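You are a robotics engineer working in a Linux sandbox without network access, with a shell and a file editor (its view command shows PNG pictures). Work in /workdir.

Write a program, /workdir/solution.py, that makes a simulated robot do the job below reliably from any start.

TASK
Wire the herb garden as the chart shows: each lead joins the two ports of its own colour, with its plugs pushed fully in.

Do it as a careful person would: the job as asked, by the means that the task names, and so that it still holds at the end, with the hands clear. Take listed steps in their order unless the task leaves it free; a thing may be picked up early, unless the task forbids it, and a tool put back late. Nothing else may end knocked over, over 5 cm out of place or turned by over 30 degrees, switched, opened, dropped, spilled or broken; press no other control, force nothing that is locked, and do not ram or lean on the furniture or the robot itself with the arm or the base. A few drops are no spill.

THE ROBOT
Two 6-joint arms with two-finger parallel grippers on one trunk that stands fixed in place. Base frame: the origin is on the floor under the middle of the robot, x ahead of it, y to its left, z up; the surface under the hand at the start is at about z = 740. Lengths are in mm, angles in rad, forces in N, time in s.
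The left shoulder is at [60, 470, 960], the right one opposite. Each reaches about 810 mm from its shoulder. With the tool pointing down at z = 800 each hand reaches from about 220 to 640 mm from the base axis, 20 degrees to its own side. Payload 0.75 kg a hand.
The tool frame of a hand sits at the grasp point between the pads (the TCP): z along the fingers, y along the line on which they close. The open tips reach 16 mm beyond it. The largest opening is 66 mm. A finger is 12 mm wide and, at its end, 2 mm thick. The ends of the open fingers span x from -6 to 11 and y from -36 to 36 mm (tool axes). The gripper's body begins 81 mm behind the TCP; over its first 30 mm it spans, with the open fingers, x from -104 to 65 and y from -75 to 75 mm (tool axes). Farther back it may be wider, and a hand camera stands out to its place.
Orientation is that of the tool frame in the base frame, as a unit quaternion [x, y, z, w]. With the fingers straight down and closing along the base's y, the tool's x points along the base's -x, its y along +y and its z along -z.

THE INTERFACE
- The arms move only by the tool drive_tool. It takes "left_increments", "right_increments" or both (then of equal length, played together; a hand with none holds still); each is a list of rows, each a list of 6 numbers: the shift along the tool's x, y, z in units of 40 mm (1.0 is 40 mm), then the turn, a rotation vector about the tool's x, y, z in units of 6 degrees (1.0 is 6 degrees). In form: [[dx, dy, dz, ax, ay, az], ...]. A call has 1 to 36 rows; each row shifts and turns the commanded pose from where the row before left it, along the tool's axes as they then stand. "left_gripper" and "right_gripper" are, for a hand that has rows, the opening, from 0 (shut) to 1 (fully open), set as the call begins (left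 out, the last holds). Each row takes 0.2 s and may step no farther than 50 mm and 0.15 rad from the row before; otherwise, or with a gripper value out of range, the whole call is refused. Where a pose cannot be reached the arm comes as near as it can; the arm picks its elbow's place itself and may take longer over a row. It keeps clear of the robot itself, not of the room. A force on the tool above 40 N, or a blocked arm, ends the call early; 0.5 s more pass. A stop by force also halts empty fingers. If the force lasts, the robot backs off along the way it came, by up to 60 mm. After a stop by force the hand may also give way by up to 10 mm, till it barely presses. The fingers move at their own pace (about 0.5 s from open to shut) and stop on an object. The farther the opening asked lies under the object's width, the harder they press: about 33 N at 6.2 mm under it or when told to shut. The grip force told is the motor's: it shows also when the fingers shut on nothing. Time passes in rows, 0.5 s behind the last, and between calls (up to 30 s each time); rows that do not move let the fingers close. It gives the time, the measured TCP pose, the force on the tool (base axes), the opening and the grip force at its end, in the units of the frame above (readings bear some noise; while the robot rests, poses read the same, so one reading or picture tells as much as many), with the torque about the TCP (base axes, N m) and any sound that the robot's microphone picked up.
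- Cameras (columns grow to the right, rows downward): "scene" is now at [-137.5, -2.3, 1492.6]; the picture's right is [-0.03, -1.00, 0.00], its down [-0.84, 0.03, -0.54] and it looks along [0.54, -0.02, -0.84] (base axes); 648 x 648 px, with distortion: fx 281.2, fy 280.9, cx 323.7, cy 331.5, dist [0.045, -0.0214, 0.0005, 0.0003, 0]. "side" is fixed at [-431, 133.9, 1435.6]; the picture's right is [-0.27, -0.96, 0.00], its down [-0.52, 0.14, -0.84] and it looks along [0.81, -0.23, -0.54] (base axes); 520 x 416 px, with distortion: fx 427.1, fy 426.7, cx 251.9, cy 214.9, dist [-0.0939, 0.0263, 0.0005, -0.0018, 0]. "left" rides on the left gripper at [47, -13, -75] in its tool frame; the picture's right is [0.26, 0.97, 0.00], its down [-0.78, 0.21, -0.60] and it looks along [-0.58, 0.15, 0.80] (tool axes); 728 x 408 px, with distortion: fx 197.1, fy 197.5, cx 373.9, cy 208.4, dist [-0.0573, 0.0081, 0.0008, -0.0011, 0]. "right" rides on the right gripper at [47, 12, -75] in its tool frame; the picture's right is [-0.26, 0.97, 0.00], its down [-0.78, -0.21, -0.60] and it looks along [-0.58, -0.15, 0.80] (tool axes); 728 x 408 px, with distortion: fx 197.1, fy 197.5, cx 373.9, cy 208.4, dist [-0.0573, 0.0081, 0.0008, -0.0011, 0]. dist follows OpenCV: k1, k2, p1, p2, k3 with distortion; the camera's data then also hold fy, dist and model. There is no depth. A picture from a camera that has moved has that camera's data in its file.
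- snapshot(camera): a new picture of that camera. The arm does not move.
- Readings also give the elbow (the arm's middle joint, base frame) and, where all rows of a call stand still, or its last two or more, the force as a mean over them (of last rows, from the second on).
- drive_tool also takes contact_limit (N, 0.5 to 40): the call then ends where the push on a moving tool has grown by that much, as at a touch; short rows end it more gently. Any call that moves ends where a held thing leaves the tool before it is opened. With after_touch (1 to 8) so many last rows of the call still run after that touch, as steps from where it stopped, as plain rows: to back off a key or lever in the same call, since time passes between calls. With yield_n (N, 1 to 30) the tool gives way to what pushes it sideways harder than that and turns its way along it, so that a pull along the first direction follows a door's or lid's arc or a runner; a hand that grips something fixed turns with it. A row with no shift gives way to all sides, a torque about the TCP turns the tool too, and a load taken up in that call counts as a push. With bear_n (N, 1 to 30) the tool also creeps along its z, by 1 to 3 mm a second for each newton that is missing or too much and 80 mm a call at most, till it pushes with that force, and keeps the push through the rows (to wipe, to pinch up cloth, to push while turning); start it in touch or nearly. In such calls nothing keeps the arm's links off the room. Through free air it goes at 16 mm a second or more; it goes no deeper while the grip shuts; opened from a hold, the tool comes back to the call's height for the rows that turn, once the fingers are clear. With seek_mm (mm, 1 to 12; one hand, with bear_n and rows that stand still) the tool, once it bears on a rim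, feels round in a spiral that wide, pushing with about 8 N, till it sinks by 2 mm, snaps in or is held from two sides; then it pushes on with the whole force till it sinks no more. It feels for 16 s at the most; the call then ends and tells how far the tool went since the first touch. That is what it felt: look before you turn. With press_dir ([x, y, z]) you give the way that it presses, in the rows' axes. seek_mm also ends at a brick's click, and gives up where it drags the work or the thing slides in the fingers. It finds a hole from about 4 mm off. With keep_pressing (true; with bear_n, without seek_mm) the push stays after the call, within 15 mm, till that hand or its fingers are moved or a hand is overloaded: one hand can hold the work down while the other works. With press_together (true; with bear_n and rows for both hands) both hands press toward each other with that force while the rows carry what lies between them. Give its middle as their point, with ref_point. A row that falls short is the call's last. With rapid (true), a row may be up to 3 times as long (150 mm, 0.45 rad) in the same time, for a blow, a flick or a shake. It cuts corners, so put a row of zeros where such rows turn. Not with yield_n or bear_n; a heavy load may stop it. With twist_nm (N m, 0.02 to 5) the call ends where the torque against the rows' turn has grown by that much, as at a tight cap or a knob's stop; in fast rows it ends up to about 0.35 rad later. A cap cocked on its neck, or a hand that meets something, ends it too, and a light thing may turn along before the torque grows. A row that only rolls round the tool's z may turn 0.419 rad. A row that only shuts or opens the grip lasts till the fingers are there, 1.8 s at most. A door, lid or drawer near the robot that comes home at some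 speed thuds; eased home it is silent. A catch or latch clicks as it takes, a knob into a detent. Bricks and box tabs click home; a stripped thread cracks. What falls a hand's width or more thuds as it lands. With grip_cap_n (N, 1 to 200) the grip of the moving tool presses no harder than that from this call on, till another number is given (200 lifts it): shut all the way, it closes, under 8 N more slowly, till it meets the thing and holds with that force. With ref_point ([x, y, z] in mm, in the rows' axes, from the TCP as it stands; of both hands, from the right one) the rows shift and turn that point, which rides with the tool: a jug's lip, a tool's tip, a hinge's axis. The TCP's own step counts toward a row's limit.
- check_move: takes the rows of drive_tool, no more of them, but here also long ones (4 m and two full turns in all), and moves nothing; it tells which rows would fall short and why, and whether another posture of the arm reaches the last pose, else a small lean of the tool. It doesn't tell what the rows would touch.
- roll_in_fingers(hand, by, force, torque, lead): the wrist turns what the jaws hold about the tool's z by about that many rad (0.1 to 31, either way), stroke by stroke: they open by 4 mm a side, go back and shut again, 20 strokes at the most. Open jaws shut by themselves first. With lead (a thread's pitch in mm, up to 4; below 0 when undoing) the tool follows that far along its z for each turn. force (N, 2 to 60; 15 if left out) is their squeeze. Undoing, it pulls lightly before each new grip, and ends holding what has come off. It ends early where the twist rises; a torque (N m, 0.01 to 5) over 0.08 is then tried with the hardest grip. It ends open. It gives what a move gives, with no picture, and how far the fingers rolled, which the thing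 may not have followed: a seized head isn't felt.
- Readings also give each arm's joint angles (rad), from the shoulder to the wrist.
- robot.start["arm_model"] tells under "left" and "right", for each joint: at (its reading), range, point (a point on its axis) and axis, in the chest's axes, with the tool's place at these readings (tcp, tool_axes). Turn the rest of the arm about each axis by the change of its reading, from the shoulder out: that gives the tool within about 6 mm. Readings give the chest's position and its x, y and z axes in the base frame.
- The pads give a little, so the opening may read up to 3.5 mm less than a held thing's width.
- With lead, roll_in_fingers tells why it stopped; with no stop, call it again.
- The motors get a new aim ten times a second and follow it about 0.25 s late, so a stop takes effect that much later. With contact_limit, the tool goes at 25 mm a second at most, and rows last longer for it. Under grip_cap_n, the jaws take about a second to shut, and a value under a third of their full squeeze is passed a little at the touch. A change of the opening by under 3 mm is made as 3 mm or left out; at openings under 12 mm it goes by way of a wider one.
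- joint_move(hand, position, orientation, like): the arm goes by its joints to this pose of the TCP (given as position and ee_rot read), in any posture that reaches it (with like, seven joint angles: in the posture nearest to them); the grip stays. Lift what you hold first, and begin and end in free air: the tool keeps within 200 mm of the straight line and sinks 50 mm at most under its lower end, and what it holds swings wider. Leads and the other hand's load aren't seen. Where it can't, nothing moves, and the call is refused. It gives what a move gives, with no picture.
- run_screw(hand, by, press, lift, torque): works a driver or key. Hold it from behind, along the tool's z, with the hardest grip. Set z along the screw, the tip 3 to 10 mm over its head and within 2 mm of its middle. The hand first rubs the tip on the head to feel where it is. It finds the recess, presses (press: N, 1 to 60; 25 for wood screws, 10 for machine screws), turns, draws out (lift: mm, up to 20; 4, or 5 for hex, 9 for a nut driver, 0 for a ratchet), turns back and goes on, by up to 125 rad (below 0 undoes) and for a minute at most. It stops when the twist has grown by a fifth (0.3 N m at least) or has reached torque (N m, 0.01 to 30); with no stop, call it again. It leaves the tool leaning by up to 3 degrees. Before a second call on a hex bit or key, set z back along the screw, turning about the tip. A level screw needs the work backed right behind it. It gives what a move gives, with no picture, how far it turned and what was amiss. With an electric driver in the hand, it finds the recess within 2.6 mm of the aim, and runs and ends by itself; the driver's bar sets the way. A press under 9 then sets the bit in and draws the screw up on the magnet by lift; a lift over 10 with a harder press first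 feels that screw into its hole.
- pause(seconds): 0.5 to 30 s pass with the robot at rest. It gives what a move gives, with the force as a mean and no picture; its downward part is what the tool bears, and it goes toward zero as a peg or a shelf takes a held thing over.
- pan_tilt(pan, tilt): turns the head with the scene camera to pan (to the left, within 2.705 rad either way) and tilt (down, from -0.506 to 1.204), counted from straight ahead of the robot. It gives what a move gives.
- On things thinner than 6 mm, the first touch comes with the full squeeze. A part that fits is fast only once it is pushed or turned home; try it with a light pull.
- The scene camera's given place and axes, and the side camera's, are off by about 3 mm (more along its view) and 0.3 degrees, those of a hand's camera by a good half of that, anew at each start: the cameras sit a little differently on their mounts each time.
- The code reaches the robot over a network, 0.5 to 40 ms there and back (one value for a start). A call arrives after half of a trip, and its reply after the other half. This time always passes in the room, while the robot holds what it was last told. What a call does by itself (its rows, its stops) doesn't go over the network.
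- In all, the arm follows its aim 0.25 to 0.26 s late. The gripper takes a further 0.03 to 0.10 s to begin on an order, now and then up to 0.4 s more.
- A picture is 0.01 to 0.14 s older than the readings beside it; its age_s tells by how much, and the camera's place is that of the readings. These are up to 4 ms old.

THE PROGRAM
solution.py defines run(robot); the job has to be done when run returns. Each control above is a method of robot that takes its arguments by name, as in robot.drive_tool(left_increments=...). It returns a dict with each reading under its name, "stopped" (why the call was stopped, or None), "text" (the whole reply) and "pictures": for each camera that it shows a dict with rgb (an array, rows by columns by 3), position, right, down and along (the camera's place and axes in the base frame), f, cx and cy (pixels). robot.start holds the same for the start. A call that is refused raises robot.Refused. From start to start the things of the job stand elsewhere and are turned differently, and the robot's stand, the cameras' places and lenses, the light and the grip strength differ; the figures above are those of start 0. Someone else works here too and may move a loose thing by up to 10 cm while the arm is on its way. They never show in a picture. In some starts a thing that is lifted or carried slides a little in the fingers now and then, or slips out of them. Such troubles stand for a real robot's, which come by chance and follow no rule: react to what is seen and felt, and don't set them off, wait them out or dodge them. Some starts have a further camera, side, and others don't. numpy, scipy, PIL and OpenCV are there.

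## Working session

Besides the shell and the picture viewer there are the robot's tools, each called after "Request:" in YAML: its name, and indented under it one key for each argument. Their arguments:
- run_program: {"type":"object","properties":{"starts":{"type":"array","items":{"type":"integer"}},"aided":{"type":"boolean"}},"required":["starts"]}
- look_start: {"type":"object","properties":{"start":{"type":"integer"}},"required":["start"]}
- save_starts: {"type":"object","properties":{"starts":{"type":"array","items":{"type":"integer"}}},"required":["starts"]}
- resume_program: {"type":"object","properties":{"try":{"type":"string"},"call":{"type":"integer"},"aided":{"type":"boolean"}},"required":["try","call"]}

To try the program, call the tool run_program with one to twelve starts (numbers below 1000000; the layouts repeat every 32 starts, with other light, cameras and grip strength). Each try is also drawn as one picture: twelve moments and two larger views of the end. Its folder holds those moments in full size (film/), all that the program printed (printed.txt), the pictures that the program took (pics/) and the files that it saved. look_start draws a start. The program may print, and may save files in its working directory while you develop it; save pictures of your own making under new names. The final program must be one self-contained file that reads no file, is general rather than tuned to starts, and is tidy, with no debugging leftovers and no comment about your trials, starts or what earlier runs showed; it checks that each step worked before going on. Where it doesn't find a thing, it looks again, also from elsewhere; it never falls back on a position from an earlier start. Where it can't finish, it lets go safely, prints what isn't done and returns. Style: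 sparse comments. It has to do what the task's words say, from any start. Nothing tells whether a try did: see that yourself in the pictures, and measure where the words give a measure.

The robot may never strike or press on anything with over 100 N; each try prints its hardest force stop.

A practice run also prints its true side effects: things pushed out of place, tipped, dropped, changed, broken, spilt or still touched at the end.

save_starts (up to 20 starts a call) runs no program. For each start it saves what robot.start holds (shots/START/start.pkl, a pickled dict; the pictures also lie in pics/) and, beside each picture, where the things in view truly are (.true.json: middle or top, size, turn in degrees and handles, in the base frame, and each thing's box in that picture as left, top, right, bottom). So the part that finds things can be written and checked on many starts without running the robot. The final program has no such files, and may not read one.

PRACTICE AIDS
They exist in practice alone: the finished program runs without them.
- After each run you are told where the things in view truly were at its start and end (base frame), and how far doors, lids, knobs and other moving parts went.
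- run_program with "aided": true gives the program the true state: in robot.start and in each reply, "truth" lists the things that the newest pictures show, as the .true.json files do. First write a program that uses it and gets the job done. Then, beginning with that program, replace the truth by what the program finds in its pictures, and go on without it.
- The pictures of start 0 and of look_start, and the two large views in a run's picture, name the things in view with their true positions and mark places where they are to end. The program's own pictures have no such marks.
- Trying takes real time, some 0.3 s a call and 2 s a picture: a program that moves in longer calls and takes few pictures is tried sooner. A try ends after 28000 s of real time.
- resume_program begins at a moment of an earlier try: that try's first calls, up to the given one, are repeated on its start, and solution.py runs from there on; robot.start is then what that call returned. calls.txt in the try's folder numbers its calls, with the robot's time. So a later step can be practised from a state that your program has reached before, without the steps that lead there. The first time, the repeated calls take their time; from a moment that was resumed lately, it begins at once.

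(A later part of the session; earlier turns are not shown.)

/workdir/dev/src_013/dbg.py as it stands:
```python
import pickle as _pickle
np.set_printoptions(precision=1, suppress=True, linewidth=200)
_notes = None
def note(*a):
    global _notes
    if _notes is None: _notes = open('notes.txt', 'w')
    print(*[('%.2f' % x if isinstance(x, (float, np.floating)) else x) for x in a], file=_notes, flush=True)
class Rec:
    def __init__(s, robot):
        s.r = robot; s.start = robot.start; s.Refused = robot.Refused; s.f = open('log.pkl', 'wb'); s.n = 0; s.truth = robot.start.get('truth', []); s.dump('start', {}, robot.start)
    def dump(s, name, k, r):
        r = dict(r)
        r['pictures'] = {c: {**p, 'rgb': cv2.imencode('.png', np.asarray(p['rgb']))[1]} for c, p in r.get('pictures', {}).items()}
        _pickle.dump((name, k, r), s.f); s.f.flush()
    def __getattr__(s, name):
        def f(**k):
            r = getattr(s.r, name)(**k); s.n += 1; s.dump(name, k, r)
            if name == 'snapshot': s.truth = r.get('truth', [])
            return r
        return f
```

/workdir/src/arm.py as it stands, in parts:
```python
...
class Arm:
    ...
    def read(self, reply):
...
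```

```bash
cd /workdir/src; cat job.py dbg.py mk n.sh
```

```text
# ---------------------------------------------------------------- the job

MAX_ROUNDS = 40
FLUSH = 2.0
SWAY = np.radians([(3, 0, 1.5), (0, 1.5, 0), (-3, 0, -1.5), (0, -1.5, 0)] * 2 + [(0, 0, 0)])


def same(plug, other, within):
    return other is not None and other.colour == plug.colour and norm(other.centre - plug.centre) < within


class Job:
    def __init__(self, robot):
        self.robot = robot
        self.arms = [Arm(robot, 'left'), Arm(robot, 'right')]
        self.wood, self.mouths = {}, {}
        self.grip_offset = {arm: np.zeros(3) for arm in self.arms}
        self.ports, self.planner, self.scene = [], None, None
        self.failures = []
        self.fresh = self.corrected = None

    # ---- looking

    def look(self, camera):
        view = View(self.robot.snapshot(camera=camera)['pictures'][camera], self.wood.get(camera, WOOD))
        note('      pic', self.robot.n, camera)  #D
        if camera not in self.wood and self.planner:
            self.wood[camera] = view.balance(self.planner.face)
        return view

    def look_from(self, arm, level=False):
        """A picture of the hand's camera. With level, it also tells how the hand is truly turned."""
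        view = self.look(arm.name).turned(arm.skew, arm.p)
        if level:
            rotation = find_skew(view)
            arm.correct(rotation)
            view = view.turned(rotation, arm.p)
        return view

    def survey_ports(self):
        best = 0, []
        for pan, tilt in ((-0.05, 0.95), (0.1, 0.85), (-0.2, 1.05), (0.0, 0.75)):
            self.robot.pan_tilt(pan=pan, tilt=tilt)
            view = self.look('scene')
            view.balance(500)
            best = max(best, find_ports(view), key=lambda found: found[0])
            if best[0] > 0.5:
                break
        if best[0] > 0.15:
            self.ports = [Port(*found) for found in best[1]]
            self.planner = Planner(self.arms, self.ports)
        note('ports', [(p.colour, p.place) for p in self.ports])  #D

    def free_ports(self, colour):
        return [p for p in self.ports if p.colour == colour and not p.filled]

    def plugged_in(self, view, colour, centre):
        """Whether what seems to lie at centre is a plug in a port."""
        raised = view.p + (centre - view.p) * (PORT_Z - view.p[2]) / (centre[2] - view.p[2])
        return any(p.filled and p.colour == colour and abs(raised[1] - p.place[1]) < 14
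                   and raised[0] > p.place[0] - 50 for p in self.ports)

    def survey_plugs(self):
        view = self.scene = self.look('scene')
        face, plugs = self.planner.face, []
        for colour in TINT:
            count = len(self.free_ports(colour))
            if not count:
                continue
            found = find_lying(view, view.mask(colour), np.arange(face - 285, face - 7, 2.0),
                               np.arange(-740, 600, 2.0), TABLE_Z + BODY_R)
            note('  ', colour, [(round(float(s), 2), c[:2], round(np.degrees(y) % 360)) for s, c, y in found[:3]], self.robot.lying(colour))  #D
            found = [(score - 0.15 * self.failed_at(colour, c, 'unseen'), c, yaw) for score, c, yaw in found
                     if not self.plugged_in(view, colour, c)]
            found.sort(key=lambda f: -f[0])
            plugs += [Plug(colour, c, yaw) for score, c, yaw in found[:count] if score > 0.2]
        for plug in plugs:
            if same(plug, self.corrected, 20):
                plug.yaw = self.corrected.yaw
        return plugs

    def failed_at(self, colour, place, *kinds):
        return sum(c == colour and norm(p - place) < 25 and (kind in kinds or not kinds)
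                   for c, p, kind in self.failures)

    def fail(self, plug, kind):
        note('   FAIL', plug.colour, kind)  #D
        self.failures.append((plug.colour, plug.centre, kind))

    def sight_plug(self, arm, plug, reach, trust):
        """A lying plug as the hand's camera sees it, with the view; or None."""
        view = self.look_from(arm)
        centre, g = plug.centre, np.arange(-reach, reach + 0.1, 1.5)
        found = find_lying(view, view.mask(plug.colour), centre[0] + g, centre[1] + g, centre[2], plug.yaw, trust)
        for score, c, yaw in sorted(found, key=lambda f: norm(f[1] - centre) / 150 - f[0])[:2]:
            fit = fit_lying(view, plug.colour, c, yaw) if score > 0.45 else None
            note('      lying', score, c, np.degrees(yaw), fit)  #D
            if fit and fit[2] > 0.35 and abs(fit[0][2] - centre[2]) < 25:
                return Plug(plug.colour, fit[0], np.arctan2(fit[1][1], fit[1][0])), view
        return None

    def sight_port(self, port, entry):
        """Looks at a port between the open fingers, in the posture that will plug it."""
        arm, mouth = entry.arm, port.place
        if (arm, port) in self.mouths:
            return self.mouths[arm, port]
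        for back, reach in ((30, 32), (15, 12), (15, 12)):
            p, R = usual_hold(entry.tilt).pose(mouth - X * back + Z * 11, entry.roll)
            if back > 20:
                self.approach(arm, p, R, opening=54)
            else:
                arm.line(p, R, 8)
            view = self.look_from(arm, level=True)
            ring = search_ring(view, mouth, port.colour, reach)
            ring = None if ring is None else fit_ring(view, ring, port.colour)
            if ring is None:
                return None
            shift, mouth = norm(ring - mouth), ring
            if shift < 8 and back < 20:
                break
        note('   mouth', mouth, mouth - port.place)  #D
        self.mouths[arm, port] = mouth
        return mouth

    def sight_held(self, arm, colour, held):
        view = self.look_from(arm)
        fit = fit_held(view.in_frame(arm.p, arm.R), colour, held.centre, held.pitch)
        note('      held', fit and (fit[0], round(np.degrees(fit[1]), 1)), arm.opening, self.robot.near(colour, arm))  #D
        return view, Held(*fit) if fit else held

    # ---- moving

    def withdraw(self, arm):
        p, R = self.planner.gate(arm.p, arm.R)
        if norm(p - arm.p) > 3:
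            arm.line(p, R)

    def approach(self, arm, p, R, **options):
        self.withdraw(arm)
        arm.travel(*self.planner.gate(p, R), **options)
        arm.line(p, R, 15)

    def park(self, arm):
        if self.planner:
            self.withdraw(arm)
            arm.line(arm.p + Z * max(TRAVEL_Z + 40 - arm.p[2], 0), arm.R)
        arm.travel(np.array([290, arm.shoulder[1] * 1.03, TABLE_Z + 290]), orient(0, -0.2))
        arm.resync()

    # ---- handling

    def fit_fingers(self, view, plug, grasp):
        """Shifts and narrows the grasp so that the fingers come down beside the plug and on nothing else."""
        foreign = view.foreign(plug.colour)
        a, b = heading(plug.yaw), np.cross(Z, heading(plug.yaw))
        along, side = np.arange(-24, 46.0), np.arange(-26, 26.1, 0.5)
        points = plug.centre + along[:, None, None] * a + side[:, None] * b
        busy = np.maximum(view.at(points - 4 * Z, foreign),
                          view.at(points - 4 * Z, view.mask(plug.colour)) * (abs(side) > 13))
        busy[:, abs(side) < 7] = view.at(points + 5 * Z, foreign)[:, abs(side) < 7]
        options = []
        for at, left, right in itertools.product((0, 3, -3, 6), (12.5, 11, 9.5), (12.5, 11, 9.5)):
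            left, right = min(left, grasp.opening / 2), min(right, grasp.opening / 2)
            zone = busy[abs(along - grasp.along - at + 1) < 9][:, (side < left + 3.5) & (side > -right - 3.5)]
            options.append((zone.sum() / 2 + 1.2 * abs(at) + 2 * (25 - left - right), at, left, right))
        blocked, at, left, right = min(options)
        covered = busy[along > 4][:, abs(side) < 4].sum() / 2
        note('      fingers blocked', blocked, 'at', at, left, right, 'covered', covered)  #D
        return Grasp(grasp.arm, grasp.tilt, grasp.roll, grasp.along + at, (right - left) / 2, left + right), covered > 8

    def pick(self, plug, grasp):
        """Takes a plug off the table. Gives how it is held, or None."""
        arm, seen, offset = grasp.arm, plug, self.grip_offset[grasp.arm]
        p, R = grasp.pose(plug.centre, plug.yaw)
        self.approach(arm, p + 70 * grasp.up(plug.yaw) - 20 * heading(plug.yaw), R, opening=grasp.opening + 4)
        for reach, trust, height in ((50, 0.05, 36), (25, 0.2, 16), (18, 0.3, None)):
            sight = self.sight_plug(arm, seen, reach, trust)
            if sight is None:
                return self.fail(plug, 'unseen')
            moved, (seen, view) = norm((sight[0].centre - seen.centre)[:2]), sight
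            if heading(seen.yaw) @ heading(plug.yaw) < 0.9:
                self.corrected = Plug(plug.colour, plug.centre, seen.yaw)
                return self.fail(plug, 'turned')
            if moved > reach - 10:
                return self.fail(plug, 'moved')
            p, R = grasp.pose(seen.centre, seen.yaw)
            if height:
                arm.line(p + height * grasp.up(seen.yaw) - R @ offset, R, 10)
        self.corrected = None
        grasp, covered = self.fit_fingers(view, seen, grasp)
        p, R = grasp.pose(seen.centre, seen.yaw)
        p, up = p - R @ offset, grasp.up(seen.yaw)
        if not arm.reaches(p, R):
            return self.fail(plug, 'cramped')
        arm.line(p + 10 * up, R, 3, opening=grasp.opening)
        arm.touch_down(p + 6 * up, R, up, 15)
        note('      touch', R.T @ (arm.p - p), arm.force)  #D
        if abs(grasp.roll) > 0.2:
            arm.grip(17)
            arm.touch_down(arm.p, R, Z, 6)
            note('      touch', R.T @ (arm.p - p), arm.force)  #D
        held = Held(arm.R.T @ (seen.centre - arm.p) * [1, 0, 1] + offset, grasp.tilt)
        arm.grip(0)
        note('      shut', arm.opening, held.centre)  #D
        if not 10.5 < arm.opening < 15:
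            arm.grip(grasp.opening)
            arm.line(arm.p + 40 * up, R, 10)
            return self.fail(plug, 'missed')
        if covered:
            arm.line(arm.p + 6 * up, R, 6)
            arm.line(arm.p - 45 * heading(seen.yaw) + 4 * up, R, 10)
        arm.line(arm.p + 40 * up, R, 10)
        self.withdraw(arm)
        if arm.opening < 10:
            return self.fail(plug, 'slipped')
        return held

    def lay(self, plug, grasp, port):
        """Puts the held plug down where there is room for the next grasp."""
        arm = grasp.arm
        avoid = [p for c, p, _ in self.failures if c == plug.colour]
        spot = self.planner.free_spot(self.scene, plug, grasp, port, avoid)
        if spot is None:
            spot = Plug(plug.colour, np.array([min(arm.p[0], self.planner.face - CLEAR_OF_FACE), arm.p[1],
                                               TABLE_Z + BODY_R]), plug.yaw)
        p, R = Grasp(arm, grasp.tilt, 0.0, grasp.along).pose(spot.centre, spot.yaw)
        self.approach(arm, p + Z * 26, R)
        arm.touch_down(p + Z * 12, R, Z, 30)
        note('      laid', arm.p - p, arm.opening)  #D
        arm.grip(22)
        arm.line(arm.p + Z * 40, R, 10)
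        self.fresh = spot

    def enter(self, port, entry, held):
        """Brings the held plug's pin into the port. Gives how it is held then, or None."""
        arm, mouth, trim = entry.arm, self.mouths[entry.arm, port], np.zeros(3)

        def advance(x, offset, step):
            """Moves the tip to x before the mouth; gives how far it is off to the side."""
            p, R = held.pose(mouth + [x, *offset], entry.roll)
            arm.line(p + trim, R, step, learn=False)
            error = arm.p + arm.R @ held.tip - mouth - [x, *offset]
            note('      aim', x, error, trim, arm.force, self.robot.near(port.colour, arm))  #D
            return error

        _, held = self.sight_held(arm, port.colour, held)
        self.grip_offset[arm] = held.centre * Y
        if not 0.25 < held.pitch < 0.85:
            return None
        self.approach(arm, *held.pose(mouth + [-45, 0, 6], entry.roll))
        misses = [(2.5, 0), (-2.5, 0), (0, -2.5), (0, 2.5), (0, 0), (0, 0)]
        for _ in range(9):
            trim -= 0.6 * advance(-26, (0, 2), 6) * [0, 1, 1]
            trim -= 0.6 * advance(-12, (0, 0), 4) * [0, 1, 1]
            self.drag = arm.force
            if arm.opening < 10:
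                return None
            view, held = self.sight_held(arm, port.colour, held)
            ring = fit_ring(view, mouth, port.colour, mouth[0])
            if ring is None:
                ring = search_ring(view, mouth, port.colour, 7)
                ring = None if ring is None else fit_ring(view, ring, port.colour, mouth[0])
            if ring is not None and norm(ring - mouth) < 7:
                mouth = self.mouths[arm, port] = ring
            error = advance(-3, misses[-1], 2.5) * [0, 1, 1]
            trim -= 0.6 * error
            if norm(error) < 3 and misses:
                if advance(8, misses.pop(), 2)[0] > -4.5:
                    return held
            if not misses:
                break
            arm.line(*held.pose(mouth + [-18, 0, 0], entry.roll), 6, learn=False)
            arm.line(*held.pose(mouth + [-42, 0, 5], entry.roll), 12, learn=False)
        return None

    def push_home(self, port, entry, held):
        """Pushes in short steps, swaying, and harder where the plug doesn't yield, till it goes no farther."""
        arm, mouth = entry.arm, self.mouths[entry.arm, port]
        arm.snapped, force, gained, stalls = False, 6.0, 3.0, 0
        gentle = max(np.sqrt(max(33 ** 2 - norm(self.drag[1:]) ** 2, 0)) + self.drag[0], 5)
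        port.pushes += 1
        for _ in range(30):
            tip = arm.p + arm.R @ held.tip
            depth = tip[0] - mouth[0]
            arm.push(tip - X * depth, orient(0, held.pitch, entry.roll), np.clip(gained, 1, 3), force, gentle, SWAY)
            gained = (arm.p + arm.R @ held.tip - tip)[0]
            note('      push F', force, gentle, 'd', depth + gained, 'g', gained, (tip - mouth)[1:], arm.force, arm.snapped, self.robot.near(port.colour, arm))  #D
            stalls = stalls + 1 if gained < 0.6 and (arm.snapped or force >= 33) else 0
            if stalls >= (1 if arm.snapped else 4) or arm.opening < 10 or norm((tip - mouth)[1:]) > 12:
                break
            force = min(force + 3 * (gained < 2), 33)
        arm.relax()
        note('      relaxed', arm.force, self.robot.near(port.colour, arm))  #D
        arm.grip(22)
        arm.line(arm.p + turn(X * entry.roll) @ [-8, 0, 34], arm.R, 8, learn=False)

    def inspect(self, port, entry):
        """Looks how far the plug is in, from above it. Gives the gap between body and face, or None."""
        arm, gap = entry.arm, None
        for shift in ((0, 0, 0), (-12, 4, 4), (10, -4, 8)):
            arm.line(arm.p + shift, arm.R, 8, learn=False, opening=42)
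            view = self.look_from(arm)
            mouth = find_arch(view, port.colour, self.mouths[arm, port])
            gap = None if mouth is None else fit_seated(view, port.colour, mouth)
            if gap is not None:
                break
        port.filled, port.home = gap is not None, gap is not None and gap < FLUSH
        note('   RESULT', port.colour, gap, port.home, self.robot.near(port.colour, arm), 't', self.robot.time)  #D
        return gap

    def seat(self, port, entry, held):
        """Pushes a plug home and checks it; takes hold of it again if it stands out."""
        arm = entry.arm
        while True:
            self.push_home(port, entry, held)
            gap = self.inspect(port, entry)
            if gap is None or port.home or port.pushes >= 3:
                return
            held = self.take_again(port, entry, gap)
            if held is None:
                return

    def take_again(self, port, entry, gap):
        arm, held = entry.arm, usual_hold(entry.tilt)
        held.centre += self.grip_offset[arm]
        p, R = held.pose(self.mouths[arm, port] + X * (PIN_LENGTH - gap), entry.roll)
        up = turn(X * entry.roll) @ Z
        arm.line(p + 24 * up - 6 * X, R, 6, opening=24)
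        arm.line(p + 12 * up - 3 * X, R, 4)
        arm.line(p, R, 4, learn=False)
        arm.grip(0)
        note('      again', arm.opening, arm.p - p)  #D
        if 10.5 < arm.opening < 15:
            return self.sight_held(arm, port.colour, held)[1]
        arm.grip(24)
        arm.line(p + 34 * up, R, 8)
        return None

    def plug_in(self, plug, grasp, port, entry):
        if self.sight_port(port, entry) is None:
            return self.fail(plug, 'no port')
        held = self.pick(plug, grasp)
        if held is None:
            return
        held = self.enter(port, entry, held)
        if held is None:
            self.fail(plug, 'no entry')
            if entry.arm.opening > 10:
                self.lay(plug, grasp, port)
            return
        port.pushes = 0
        self.seat(port, entry, held)

    # ---- deciding

    def wanted_port(self, plug, plugs):
        """The free port of the plug's colour on its own side of the lead."""
        ports = sorted(self.free_ports(plug.colour), key=lambda p: p.place[1])
        return ports[-any(p.colour == plug.colour and p.centre[1] < plug.centre[1] for p in plugs)]

    def step(self, plugs):
        """Deals with one plug: those near the devices first, before others are plugged in over them."""
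        face = self.planner.face

        def urgency(plug):
            setbacks = self.failed_at(plug.colour, plug.centre, 'unseen', 'missed', 'cramped', 'no port', 'no entry')
            return face - plug.centre[0] - 200 * same(plug, self.fresh, 40) + 60 * setbacks

        def in_front(port, plug):
            return any(p is not plug and face - p.centre[0] < 95 and abs(p.centre[1] - port.place[1]) < 75
                       for p in plugs)

        plugs = sorted(plugs, key=urgency)
        for patient, plug in itertools.product((True, False), plugs):
            port = self.wanted_port(plug, plugs)
            way = self.planner.direct(plug, port)
            if way and in_front(port, plug):
                if patient:
                    continue
                way = None if face - plug.centre[0] < 95 else way
            if self.failed_at(plug.colour, plug.centre, 'cramped'):
                way = None
            self.fresh = None
            if way:
                _, grasp, entry = way
                note('PLUG', plug, grasp.arm.name, np.degrees([grasp.tilt, grasp.roll, entry.roll]), port.place, way[0], 't', self.robot.time)  #D
                self.plug_in(plug, grasp, port, entry)
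                return grasp.arm
            grasp = self.planner.any_grasp(plug)
            if grasp:
                note('MOVE', plug, grasp.arm.name, np.degrees([grasp.tilt, grasp.roll]), 't', self.robot.time)  #D
                if self.pick(plug, grasp):
                    self.lay(plug, grasp, port)
                return grasp.arm
        return None

    def run(self):
        for arm in self.arms:
            self.park(arm)
        self.survey_ports()
        if not self.ports:
            print('Not done: the ports were not found.')
            return
        for _ in range(MAX_ROUNDS):
            if all(port.filled for port in self.ports):
                break
            if self.robot.time > LIMIT: break  #D
            arm = self.step(self.survey_plugs())
            if arm is None:
                break
            self.park(arm)
        for port in self.ports:
            if not port.home:
                print('Not done: the %s port at y = %.0f has no plug pushed home.' % (port.colour, port.place[1]))


def run(robot):
    robot = Rec(robot)  #D
    Job(robot).run()
import pickle as _pickle
np.set_printoptions(precision=1, suppress=True, linewidth=200)
LIMIT = 200
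_notes = None
def note(*a):
    global _notes
    if _notes is None: _notes = open('notes.txt', 'w')
    print(*[('%.2f' % x if isinstance(x, (float, np.floating)) else x) for x in a], file=_notes, flush=True)
class Rec:
    def __init__(s, robot):
        s.r = robot; s.start = robot.start; s.Refused = robot.Refused; s.f = open('log.pkl', 'wb'); s.n = 0; s.time = 0; s.truth = robot.start.get('truth', []); s.dump('start', {}, robot.start)
    def dump(s, name, k, r):
        r = dict(r)
        r['pictures'] = {c: {**p, 'rgb': cv2.imencode('.png', np.asarray(p['rgb']))[1]} for c, p in r.get('pictures', {}).items()}
        _pickle.dump((name, k, r), s.f); s.f.flush()
    def near(s, colour, arm):
        return [(*[round(v) for v in t['centre']], round(t['yaw'] % 180), round(t['tilt'])) for t in s.truth if t['name'] == colour + ' plug' and norm(arm.p - t['centre']) < 75]
    def lying(s, colour):
        return [(*[round(v) for v in t['centre']], round((t['yaw'] + 90) % 180)) for t in s.truth if t['name'] == colour + ' plug']
    def __getattr__(s, name):
        def f(**k):
            r = getattr(s.r, name)(**k); s.n += 1; s.dump(name, k, r)
            s.truth = r.get('truth', s.truth); s.time = r.get('time', s.time)
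            return r
        return f
cd /workdir/src; python3 build.py head.py vis.py arm.py plan.py job.py "$@"; python3 -m py_compile ../solution.py
#!/bin/bash
# usage: n.sh RUN [grep pattern]
sed -e 's/array//g; s/np.float64//g; s/stopped in row \([0-9]*\) ([a-z]* hand): the force on the tool passed its limit at \([0-9]*\) N.*/FSTOP\1/; s/Plug(colour=//; s/\(\.[0-9][0-9]\)[0-9]*/\1/g; s/[()]//g; s/  */ /g; s/\[ /[/g' /workdir/runs/$1*/notes.txt | grep -E "${2:-.}" | cut -c1-${W:-170}
```

```bash
cd /workdir/src; python3 - <<'E'
s=open('job.py').read()
s=s.replace("""        arm.snapped, force, gained, stalls = False, 6.0, 3.0, 0
""","""        arm.snapped, force, gained, stalls = False, 6.0, 3.0, 0
""")
s=s.replace("""            stalls = stalls + 1 if gained < 0.6 and (arm.snapped or force >= 33) else 0
            if stalls >= (1 if arm.snapped else 4) or""","""            if arm.snapped:
                stalls += 4 if gained < 0.6 else 1.5
            else:
                stalls = stalls + 1 if gained < 0.6 and force >= 33 else 0
            if stalls >= 4 or""")
s=s.replace("self.fresh = self.corrected = None\n","self.fresh = self.corrected = None\n        self.drag = np.zeros(3)\n")
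open('job.py','w').write(s)
s=open('dbg.py').read().replace('LIMIT = 200','LIMIT = 1700');open('dbg.py','w').write(s)
E
./mk; nproc; free -g | head -2; df -h /workdir | tail -1; cat t4.py env.py v.py logs.py
```

```text
2
               total        used        free      shared  buff/cache   available
Mem:               3           0           3           0           0           3
/dev/vda        252G  2.6G   79G   4% /
from env import *
import json,time
flips=[];miss=[];marg=[];yerr=[];t0=time.time()
for s in range(32):
    st=pickle.load(open(f'../shots/{s}/start.pkl','rb'));v=View(st['pictures']['scene']);v.balance(500)
    try: found=pickle.load(open(f'/tmp/ports{s}.pkl','rb'))
    except: found=find_ports(v)[1];pickle.dump(found,open(f'/tmp/ports{s}.pkl','wb'))
    face=found[0][1][0];v.balance(face)
    T=json.load(open(f'../shots/{s}/pics/000_scene.true.json'))['things']
    for c in TINT:
        F=find_lying(v,v.mask(c),np.arange(face-285,face-7,2.),np.arange(-740,600,2.),747)
        tr=[t for t in T if t['name']==c+' plug']
        for t in tr:
            yaw=np.radians(t['yaw']+90);K=np.array([x for x in T if x['name']==c+' lead'][0]['corners']);d=np.array(t['centre'])-K[norm(K-t['centre'],axis=1).argmin()];yaw+=np.pi*(d@heading(yaw)<0);body=np.array(t['centre'])-10*heading(yaw)
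            m=[f for f in F[:2] if norm((f[1]-body)[:2])<22]
            if not m: miss.append((s,c,t['centre']));continue
            e=np.degrees(np.angle(np.exp(1j*(m[0][2]-yaw))))
            if abs(e)>90: flips.append((s,c,round(float(m[0][0]),2)))
            else: yerr.append(e)
        if len(F)>2: marg.append((round(float(F[1][0]-F[2][0]),2),s,c))
print('miss',miss);print('flips',flips);print(sorted(marg)[:8]);print(np.percentile(np.abs(yerr),[50,90,99]),time.time()-t0)
import sys
sys.path.insert(0,'/workdir/src')
from logs import *
VERB=[False]
def note(*a):
    if VERB[0]: print(*a)
for _f in ('head.py','vis.py','arm.py','plan.py'):
    try: exec(open('/workdir/src/'+_f).read())
    except FileNotFoundError: pass
# usage: v.py RUN cols scale [x0,y0,x1,y1] callnums...
import sys;sys.path.append('/workdir/dev')
from logs import *
from tile import tile
run,cols,scale=sys.argv[1],int(sys.argv[2]),float(sys.argv[3]);ns=sys.argv[4:];crop=None
if ',' in ns[0]: crop=list(map(int,ns[0].split(',')));ns=ns[1:]
L=load(run);ims=[]
for n in ns:
    name,k,r=L[int(n)];im=np.ascontiguousarray(pic(r)['rgb'][...,::-1])
    if k.get('camera') in('left','right'): im=im[::-1,::-1]
    if crop: im=im[crop[1]:crop[3],crop[0]:crop[2]]
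    im=cv2.resize(np.ascontiguousarray(im),None,fx=scale,fy=scale,interpolation=cv2.INTER_CUBIC if scale>1 else cv2.INTER_AREA)
    cv2.putText(im,str(n),(3,16),0,0.55,(255,0,255),2);ims.append(im)
tile(ims,cols)
import pickle,glob,numpy as np,cv2
np.set_printoptions(precision=2,suppress=True,linewidth=200)
def load(run):
    f=open(glob.glob(f'/workdir/runs/{run}*/log.pkl')[0],'rb');L=[]
    while True:
        try: L.append(pickle.load(f))
        except EOFError: return L
def pic(r,c=None):
    P=r['pictures'];p=P[c or next(iter(P))]
    return {**p,'rgb':cv2.imdecode(p['rgb'],1)} if np.ndim(p['rgb'])<3 else p
```

Request:
run_program:
  starts: [0,1,2,3,4,5,6,7]
  aided: true

```text
start 0: the program ran to its end; ended at 1198 s after 864 calls; force stops 0; side effects: none; picture: runs/017_start0/film.png
truly, at the start (base frame, mm): red lead middle [387.0, -70.0, 743.0]; red plug middle [376.0, 230.0, 747.0], turned 1.0 degrees; red plug middle [385.0, -369.0, 747.0], turned 175.0 degrees; yellow lead middle [341.0, -231.0, 745.0]; yellow plug middle [426.0, -44.0, 747.0], turned 142.0 degrees; yellow plug middle [332.0, -440.0, 747.0], turned 7.0 degrees; green lead middle [332.0, -101.0, 745.0]; green plug middle [339.0, 96.0, 747.0], turned 10.0 degrees; green plug middle [311.0, -297.0, 747.0], turned -178.0 degrees; blue lead middle [329.0, -175.0, 743.0]; blue plug middle [286.0, 108.0, 747.0], turned 8.0 degrees; blue plug middle [377.0, -458.0, 747.0], turned -172.0 degrees; orange lead middle [250.0, -66.0, 743.0]; orange plug middle [253.0, 250.0, 747.0], turned 0.0 degrees; orange plug middle [245.0, -382.0, 747.0], turned 179.0 degrees
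truly, at the end (base frame, mm): red lead middle [375.0, 73.0, 760.0]; red plug middle [451.0, 200.0, 782.0], turned -90.0 degrees; red plug middle [451.0, -108.0, 782.0], turned -113.0 degrees; yellow lead middle [376.0, -51.0, 765.0]; yellow plug middle [451.0, 65.0, 782.0], turned 90.0 degrees; yellow plug middle [451.0, -66.0, 782.0], turned 89.0 degrees; green lead middle [386.0, -226.0, 773.0]; green plug middle [451.0, -234.0, 782.0], turned -90.0 degrees; green plug middle [451.0, -340.0, 782.0], turned 89.0 degrees; blue lead middle [314.0, -283.0, 759.0]; blue plug middle [451.0, -150.0, 782.0], turned -88.0 degrees; blue plug middle [451.0, -430.0, 782.0], turned 92.0 degrees; orange lead middle [302.0, -357.0, 760.0]; orange plug middle [450.0, -192.0, 782.0], turned -90.0 degrees; orange plug middle [451.0, -530.0, 782.0], turned -90.0 degrees

start 1: the program ran to its end; ended at 1078 s after 762 calls; force stops 1, the hardest at 40 N; side effects: none; picture: runs/017_start1/film.png
truly, at the start (base frame, mm): red lead middle [474.0, 64.0, 743.0]; red plug middle [436.0, 363.0, 747.0], turned 8.0 degrees; red plug middle [511.0, -235.0, 747.0], turned -173.0 degrees; yellow lead middle [447.0, -119.0, 744.0]; yellow plug middle [438.0, 94.0, 747.0], turned 3.0 degrees; yellow plug middle [455.0, -331.0, 747.0], turned -178.0 degrees; green lead middle [421.0, -20.0, 744.0]; green plug middle [435.0, 179.0, 747.0], turned 175.0 degrees; green plug middle [398.0, -219.0, 747.0], turned -18.0 degrees; blue lead middle [418.0, -255.0, 743.0]; blue plug middle [370.0, 26.0, 747.0], turned 7.0 degrees; blue plug middle [459.0, -538.0, 747.0], turned -171.0 degrees; orange lead middle [393.0, -41.0, 744.0]; orange plug middle [367.0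, 273.0, 747.0], turned 5.0 degrees; orange plug middle [415.0, -356.0, 747.0], turned -177.0 degrees
truly, at the end (base frame, mm): red lead middle [498.0, 180.0, 760.0]; red plug middle [551.0, 300.0, 782.0], turned -89.0 degrees; red plug middle [551.0, -8.0, 782.0], turned -91.0 degrees; yellow lead middle [487.0, 57.0, 767.0]; yellow plug middle [551.0, 165.0, 782.0], turned 90.0 degrees; yellow plug middle [551.0, 34.0, 782.0], turned 90.0 degrees; green lead middle [459.0, -157.0, 763.0]; green plug middle [551.0, -134.0, 782.0], turned 90.0 degrees; green plug middle [551.0, -240.0, 782.0], turned -90.0 degrees; blue lead middle [423.0, -218.0, 758.0]; blue plug middle [551.0, -50.0, 782.0], turned 90.0 degrees; blue plug middle [551.0, -330.0, 782.0], turned -93.0 degrees; orange lead middle [430.0, -217.0, 758.0]; orange plug middle [551.0, -92.0, 782.0], turned -89.0 degrees; orange plug middle [551.0, -430.0, 782.0], turned 93.0 degrees

start 2: the program ran to its end; ended at 1118 s after 790 calls; force stops 14, the hardest at 46 N; side effects: none; picture: runs/017_start2/film.png
truly, at the start (base frame, mm): red lead middle [447.0, 16.0, 743.0]; red plug middle [428.0, 317.0, 747.0], turned 4.0 degrees; red plug middle [464.0, -284.0, 747.0], turned -177.0 degrees; yellow lead middle [386.0, -143.0, 744.0]; yellow plug middle [387.0, 70.0, 747.0], turned 0.0 degrees; yellow plug middle [384.0, -355.0, 747.0], turned 179.0 degrees; green lead middle [350.0, 76.0, 744.0]; green plug middle [337.0, 275.0, 747.0], turned -177.0 degrees; green plug middle [365.0, -124.0, 747.0], turned 5.0 degrees; blue lead middle [352.0, -219.0, 743.0]; blue plug middle [325.0, 67.0, 747.0], turned 6.0 degrees; blue plug middle [378.0, -504.0, 747.0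], turned -175.0 degrees; orange lead middle [288.0, 26.0, 743.0]; orange plug middle [275.0, 342.0, 747.0], turned 3.0 degrees; orange plug middle [299.0, -290.0, 747.0], turned -178.0 degrees; wiring chart middle [715.0, 423.0, 865.0], turned -77.0 degrees
truly, at the end (base frame, mm): red lead middle [371.0, 129.0, 759.0]; red plug middle [501.0, 300.0, 782.0], turned -90.0 degrees; red plug middle [501.0, -8.0, 782.0], turned -91.0 degrees; yellow lead middle [400.0, 67.0, 760.0]; yellow plug middle [501.0, 165.0, 782.0], turned 89.0 degrees; yellow plug middle [501.0, 34.0, 782.0], turned -90.0 degrees; green lead middle [398.0, -164.0, 767.0]; green plug middle [501.0, -134.0, 782.0], turned -88.0 degrees; green plug middle [501.0, -240.0, 782.0], turned -90.0 degrees; blue lead middle [377.0, -211.0, 756.0]; blue plug middle [501.0, -50.0, 782.0], turned -88.0 degrees; blue plug middle [501.0, -330.0, 782.0], turned 91.0 degrees; orange lead middle [358.0, -238.0, 756.0]; orange plug middle [501.0, -92.0, 782.0], turned 87.0 degrees; orange plug middle [501.0, -430.0, 782.0], turned 90.0 degrees

start 3: the program ran to its end; ended at 1240 s after 887 calls; force stops 38, the hardest at 45 N; side effects: none; picture: runs/017_start3/film.png
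truly, at the start (base frame, mm): red lead middle [448.0, -29.0, 743.0]; red plug middle [392.0, 267.0, 747.0], turned 8.0 degrees; red plug middle [510.0, -324.0, 747.0], turned -171.0 degrees; yellow lead middle [436.0, -195.0, 744.0]; yellow plug middle [455.0, 17.0, 747.0], turned -4.0 degrees; yellow plug middle [416.0, -406.0, 747.0], turned 174.0 degrees; green lead middle [425.0, 66.0, 747.0]; green plug middle [438.0, 266.0, 747.0], turned 176.0 degrees; green plug middle [427.0, -134.0, 747.0], turned 1.0 degrees; blue lead middle [470.0, -213.0, 744.0]; blue plug middle [508.0, 65.0, 747.0], turned -171.0 degrees; blue plug middle [422.0, -491.0, 747.0], turned -9.0 degrees; orange lead middle [337.0, -56.0, 743.0]; orange plug middle [336.0, 260.0, 747.0], turned 0.0 degrees; orange plug middle [335.0, -372.0, 747.0], turned 179.0 degrees
truly, at the end (base frame, mm): red lead middle [481.0, 37.0, 760.0]; red plug middle [551.0, 250.0, 782.0], turned -90.0 degrees; red plug middle [551.0, -58.0, 782.0], turned 88.0 degrees; yellow lead middle [514.0, -8.0, 786.0]; yellow plug middle [551.0, 115.0, 782.0], turned -89.0 degrees; yellow plug middle [551.0, -16.0, 782.0], turned -90.0 degrees; green lead middle [516.0, -173.0, 779.0]; green plug middle [551.0, -184.0, 782.0], turned -89.0 degrees; green plug middle [551.0, -290.0, 782.0], turned 89.0 degrees; blue lead middle [413.0, -246.0, 758.0]; blue plug middle [551.0, -100.0, 782.0], turned 90.0 degrees; blue plug middle [551.0, -380.0, 782.0], turned 91.0 degrees; orange lead middle [402.0, -311.0, 758.0]; orange plug middle [547.0, -142.0, 782.0], turned 88.0 degrees; orange plug middle [551.0, -480.0, 782.0], turned 90.0 degrees
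Not done: the orange port at y = -140 has no plug pushed home.

start 4: the program ran to its end; ended at 1232 s after 851 calls; force stops 6, the hardest at 40 N; side effects: none; picture: runs/017_start4/film.png
truly, at the start (base frame, mm): red lead middle [412.0, 21.0, 743.0]; red plug middle [367.0, 319.0, 747.0], turned 9.0 degrees; red plug middle [455.0, -277.0, 747.0], turned -172.0 degrees; yellow lead middle [398.0, -68.0, 744.0]; yellow plug middle [404.0, 144.0, 747.0], turned -4.0 degrees; yellow plug middle [395.0, -281.0, 747.0], turned 178.0 degrees; green lead middle [362.0, 10.0, 744.0]; green plug middle [363.0, 210.0, 747.0], turned 179.0 degrees; green plug middle [363.0, -190.0, 747.0], turned 1.0 degrees; blue lead middle [314.0, -147.0, 743.0]; blue plug middle [311.0, 140.0, 747.0], turned 1.0 degrees; blue plug middle [316.0, -434.0, 747.0], turned 180.0 degrees; orange lead middle [343.0, -69.0, 743.0]; orange plug middle [329.0, 247.0, 747.0], turned 3.0 degrees; orange plug middle [355.0, -384.0, 747.0], turned -178.0 degrees
truly, at the end (base frame, mm): red lead middle [388.0, 106.0, 758.0]; red plug middle [501.0, 300.0, 782.0], turned -90.0 degrees; red plug middle [501.0, -8.0, 782.0], turned -91.0 degrees; yellow lead middle [384.0, -93.0, 753.0]; yellow plug middle [500.0, 34.0, 782.0], turned -88.0 degrees; yellow plug middle [400.0, -291.0, 747.0], turned -156.0 degrees; green lead middle [392.0, -188.0, 765.0]; green plug middle [499.0, -134.0, 782.0], turned 89.0 degrees; green plug middle [500.0, -240.0, 782.0], turned -94.0 degrees; blue lead middle [364.0, -205.0, 759.0]; blue plug middle [501.0, -50.0, 782.0], turned 88.0 degrees; blue plug middle [501.0, -330.0, 782.0], turned -93.0 degrees; orange lead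 middle [368.0, -251.0, 750.0]; orange plug middle [478.0, -89.0, 752.0], turned 45.0 degrees; orange plug middle [501.0, -430.0, 782.0], turned 91.0 degrees
Not done: the orange port at y = -88 has no plug pushed home.
Not done: the yellow port at y = -704 has no plug pushed home.

start 5: the program ran to its end; ended at 1342 s after 1011 calls; force stops 19, the hardest at 50 N; side effects: none; picture: runs/017_start5/film.png
truly, at the start (base frame, mm): red lead middle [424.0, -5.0, 744.0]; red plug middle [441.0, 295.0, 747.0], turned 179.0 degrees; red plug middle [372.0, -301.0, 747.0], turned -15.0 degrees; yellow lead middle [400.0, -80.0, 745.0]; yellow plug middle [397.0, 132.0, 747.0], turned 1.0 degrees; yellow plug middle [397.0, -292.0, 747.0], turned 179.0 degrees; green lead middle [368.0, 61.0, 745.0]; green plug middle [369.0, 258.0, 747.0], turned -171.0 degrees; green plug middle [359.0, -136.0, 747.0], turned 8.0 degrees; blue lead middle [416.0, -151.0, 743.0]; blue plug middle [340.0, 124.0, 747.0], turned 9.0 degrees; blue plug middle [457.0, -432.0, 747.0], turned 178.0 degrees; orange lead middle [338.0, -88.0, 743.0]; orange plug middle [332.0, 228.0, 747.0], turned -1.0 degrees; orange plug middle [347.0, -405.0, 747.0], turned -176.0 degrees
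truly, at the end (base frame, mm): red lead middle [403.0, 100.0, 757.0]; red plug middle [501.0, 300.0, 782.0], turned -64.0 degrees; red plug middle [501.0, -8.0, 782.0], turned -90.0 degrees; yellow lead middle [444.0, 53.0, 767.0]; yellow plug middle [501.0, 165.0, 782.0], turned -91.0 degrees; yellow plug middle [501.0, 34.0, 782.0], turned -90.0 degrees; green lead middle [328.0, -164.0, 756.0]; green plug middle [231.0, -98.0, 665.0], turned 21.0 degrees; green plug middle [501.0, -240.0, 782.0], turned -90.0 degrees; blue lead middle [403.0, -150.0, 757.0]; blue plug middle [501.0, -50.0, 782.0], turned 90.0 degrees; blue plug middle [497.0, -330.0, 782.0], turned -92.0 degrees; orange lead middle [353.0, -263.0, 756.0]; orange plug middle [501.0, -92.0, 782.0], turned 84.0 degrees; orange plug middle [501.0, -430.0, 782.0], turned 94.0 degrees
Not done: the green port at y = -132 has no plug pushed home.
Not done: the blue port at y = -330 has no plug pushed home.

start 6: the program ran to its end; ended at 1079 s after 765 calls; force stops 9, the hardest at 40 N; side effects: none; picture: runs/017_start6/film.png
truly, at the start (base frame, mm): red lead middle [477.0, 13.0, 743.0]; red plug middle [478.0, 314.0, 747.0], turned 0.0 degrees; red plug middle [474.0, -288.0, 747.0], turned 179.0 degrees; yellow lead middle [438.0, -185.0, 744.0]; yellow plug middle [451.0, 27.0, 747.0], turned -3.0 degrees; yellow plug middle [423.0, -397.0, 747.0], turned 176.0 degrees; green lead middle [414.0, 24.0, 744.0]; green plug middle [459.0, 219.0, 747.0], turned 166.0 degrees; green plug middle [351.0, -165.0, 747.0], turned -28.0 degrees; blue lead middle [373.0, -155.0, 743.0]; blue plug middle [383.0, 132.0, 747.0], turned -1.0 degrees; blue plug middle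 [362.0, -442.0, 747.0], turned 177.0 degrees; orange lead middle [316.0, -48.0, 743.0]; orange plug middle [351.0, 266.0, 747.0], turned -6.0 degrees; orange plug middle [280.0, -362.0, 747.0], turned 173.0 degrees
truly, at the end (base frame, mm): red lead middle [404.0, 46.0, 762.0]; red plug middle [501.0, 250.0, 782.0], turned 90.0 degrees; red plug middle [501.0, -58.0, 782.0], turned 90.0 degrees; yellow lead middle [416.0, 7.0, 762.0]; yellow plug middle [501.0, 115.0, 782.0], turned 90.0 degrees; yellow plug middle [501.0, -16.0, 782.0], turned -90.0 degrees; green lead middle [438.0, -128.0, 753.0]; green plug middle [501.0, -184.0, 782.0], turned -88.0 degrees; green plug middle [330.0, -142.0, 747.0], turned -53.0 degrees; blue lead middle [397.0, -200.0, 760.0]; blue plug middle [498.0, -100.0, 782.0], turned 90.0 degrees; blue plug middle [501.0, -380.0, 782.0], turned -90.0 degrees; orange lead middle [370.0, -270.0, 760.0]; orange plug middle [501.0, -142.0, 782.0], turned -90.0 degrees; orange plug middle [501.0, -480.0, 782.0], turned -90.0 degrees
Not done: the green port at y = -288 has no plug pushed home.
Not done: the blue port at y = -98 has no plug pushed home.

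start 7: the program ran to its end; ended at 985 s after 676 calls; force stops 6, the hardest at 51 N; side effects: none; picture: runs/017_start7/film.png
truly, at the start (base frame, mm): red lead middle [452.0, -63.0, 743.0]; red plug middle [453.0, 238.0, 747.0], turned 0.0 degrees; red plug middle [448.0, -364.0, 747.0], turned 179.0 degrees; yellow lead middle [405.0, -191.0, 744.0]; yellow plug middle [421.0, 20.0, 747.0], turned 171.0 degrees; yellow plug middle [408.0, -404.0, 747.0], turned 2.0 degrees; green lead middle [388.0, -80.0, 744.0]; green plug middle [403.0, 119.0, 747.0], turned 173.0 degrees; green plug middle [375.0, -280.0, 747.0], turned -4.0 degrees; blue lead middle [335.0, -175.0, 743.0]; blue plug middle [344.0, 110.0, 747.0], turned -7.0 degrees; blue plug middle [346.0, -462.0, 747.0], turned 180.0 degrees; orange lead middle [357.0, -50.0, 743.0]; orange plug middle [346.0, 266.0, 747.0], turned 2.0 degrees; orange plug middle [360.0, -364.0, 747.0], turned 177.0 degrees
truly, at the end (base frame, mm): red lead middle [388.0, -4.0, 756.0]; red plug middle [501.0, 200.0, 782.0], turned 89.0 degrees; red plug middle [501.0, -108.0, 782.0], turned -92.0 degrees; yellow lead middle [435.0, -56.0, 764.0]; yellow plug middle [501.0, 65.0, 782.0], turned -88.0 degrees; yellow plug middle [501.0, -66.0, 782.0], turned -89.0 degrees; green lead middle [442.0, -227.0, 771.0]; green plug middle [501.0, -234.0, 782.0], turned 89.0 degrees; green plug middle [501.0, -340.0, 782.0], turned -91.0 degrees; blue lead middle [362.0, -296.0, 759.0]; blue plug middle [500.0, -150.0, 782.0], turned -88.0 degrees; blue plug middle [501.0, -430.0, 782.0], turned 91.0 degrees; orange lead middle [357.0, -351.0, 757.0]; orange plug middle [501.0, -192.0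, 782.0], turned -90.0 degrees; orange plug middle [501.0, -530.0, 782.0], turned -90.0 degrees
Not done: the yellow port at y = 58 has no plug pushed home.
```

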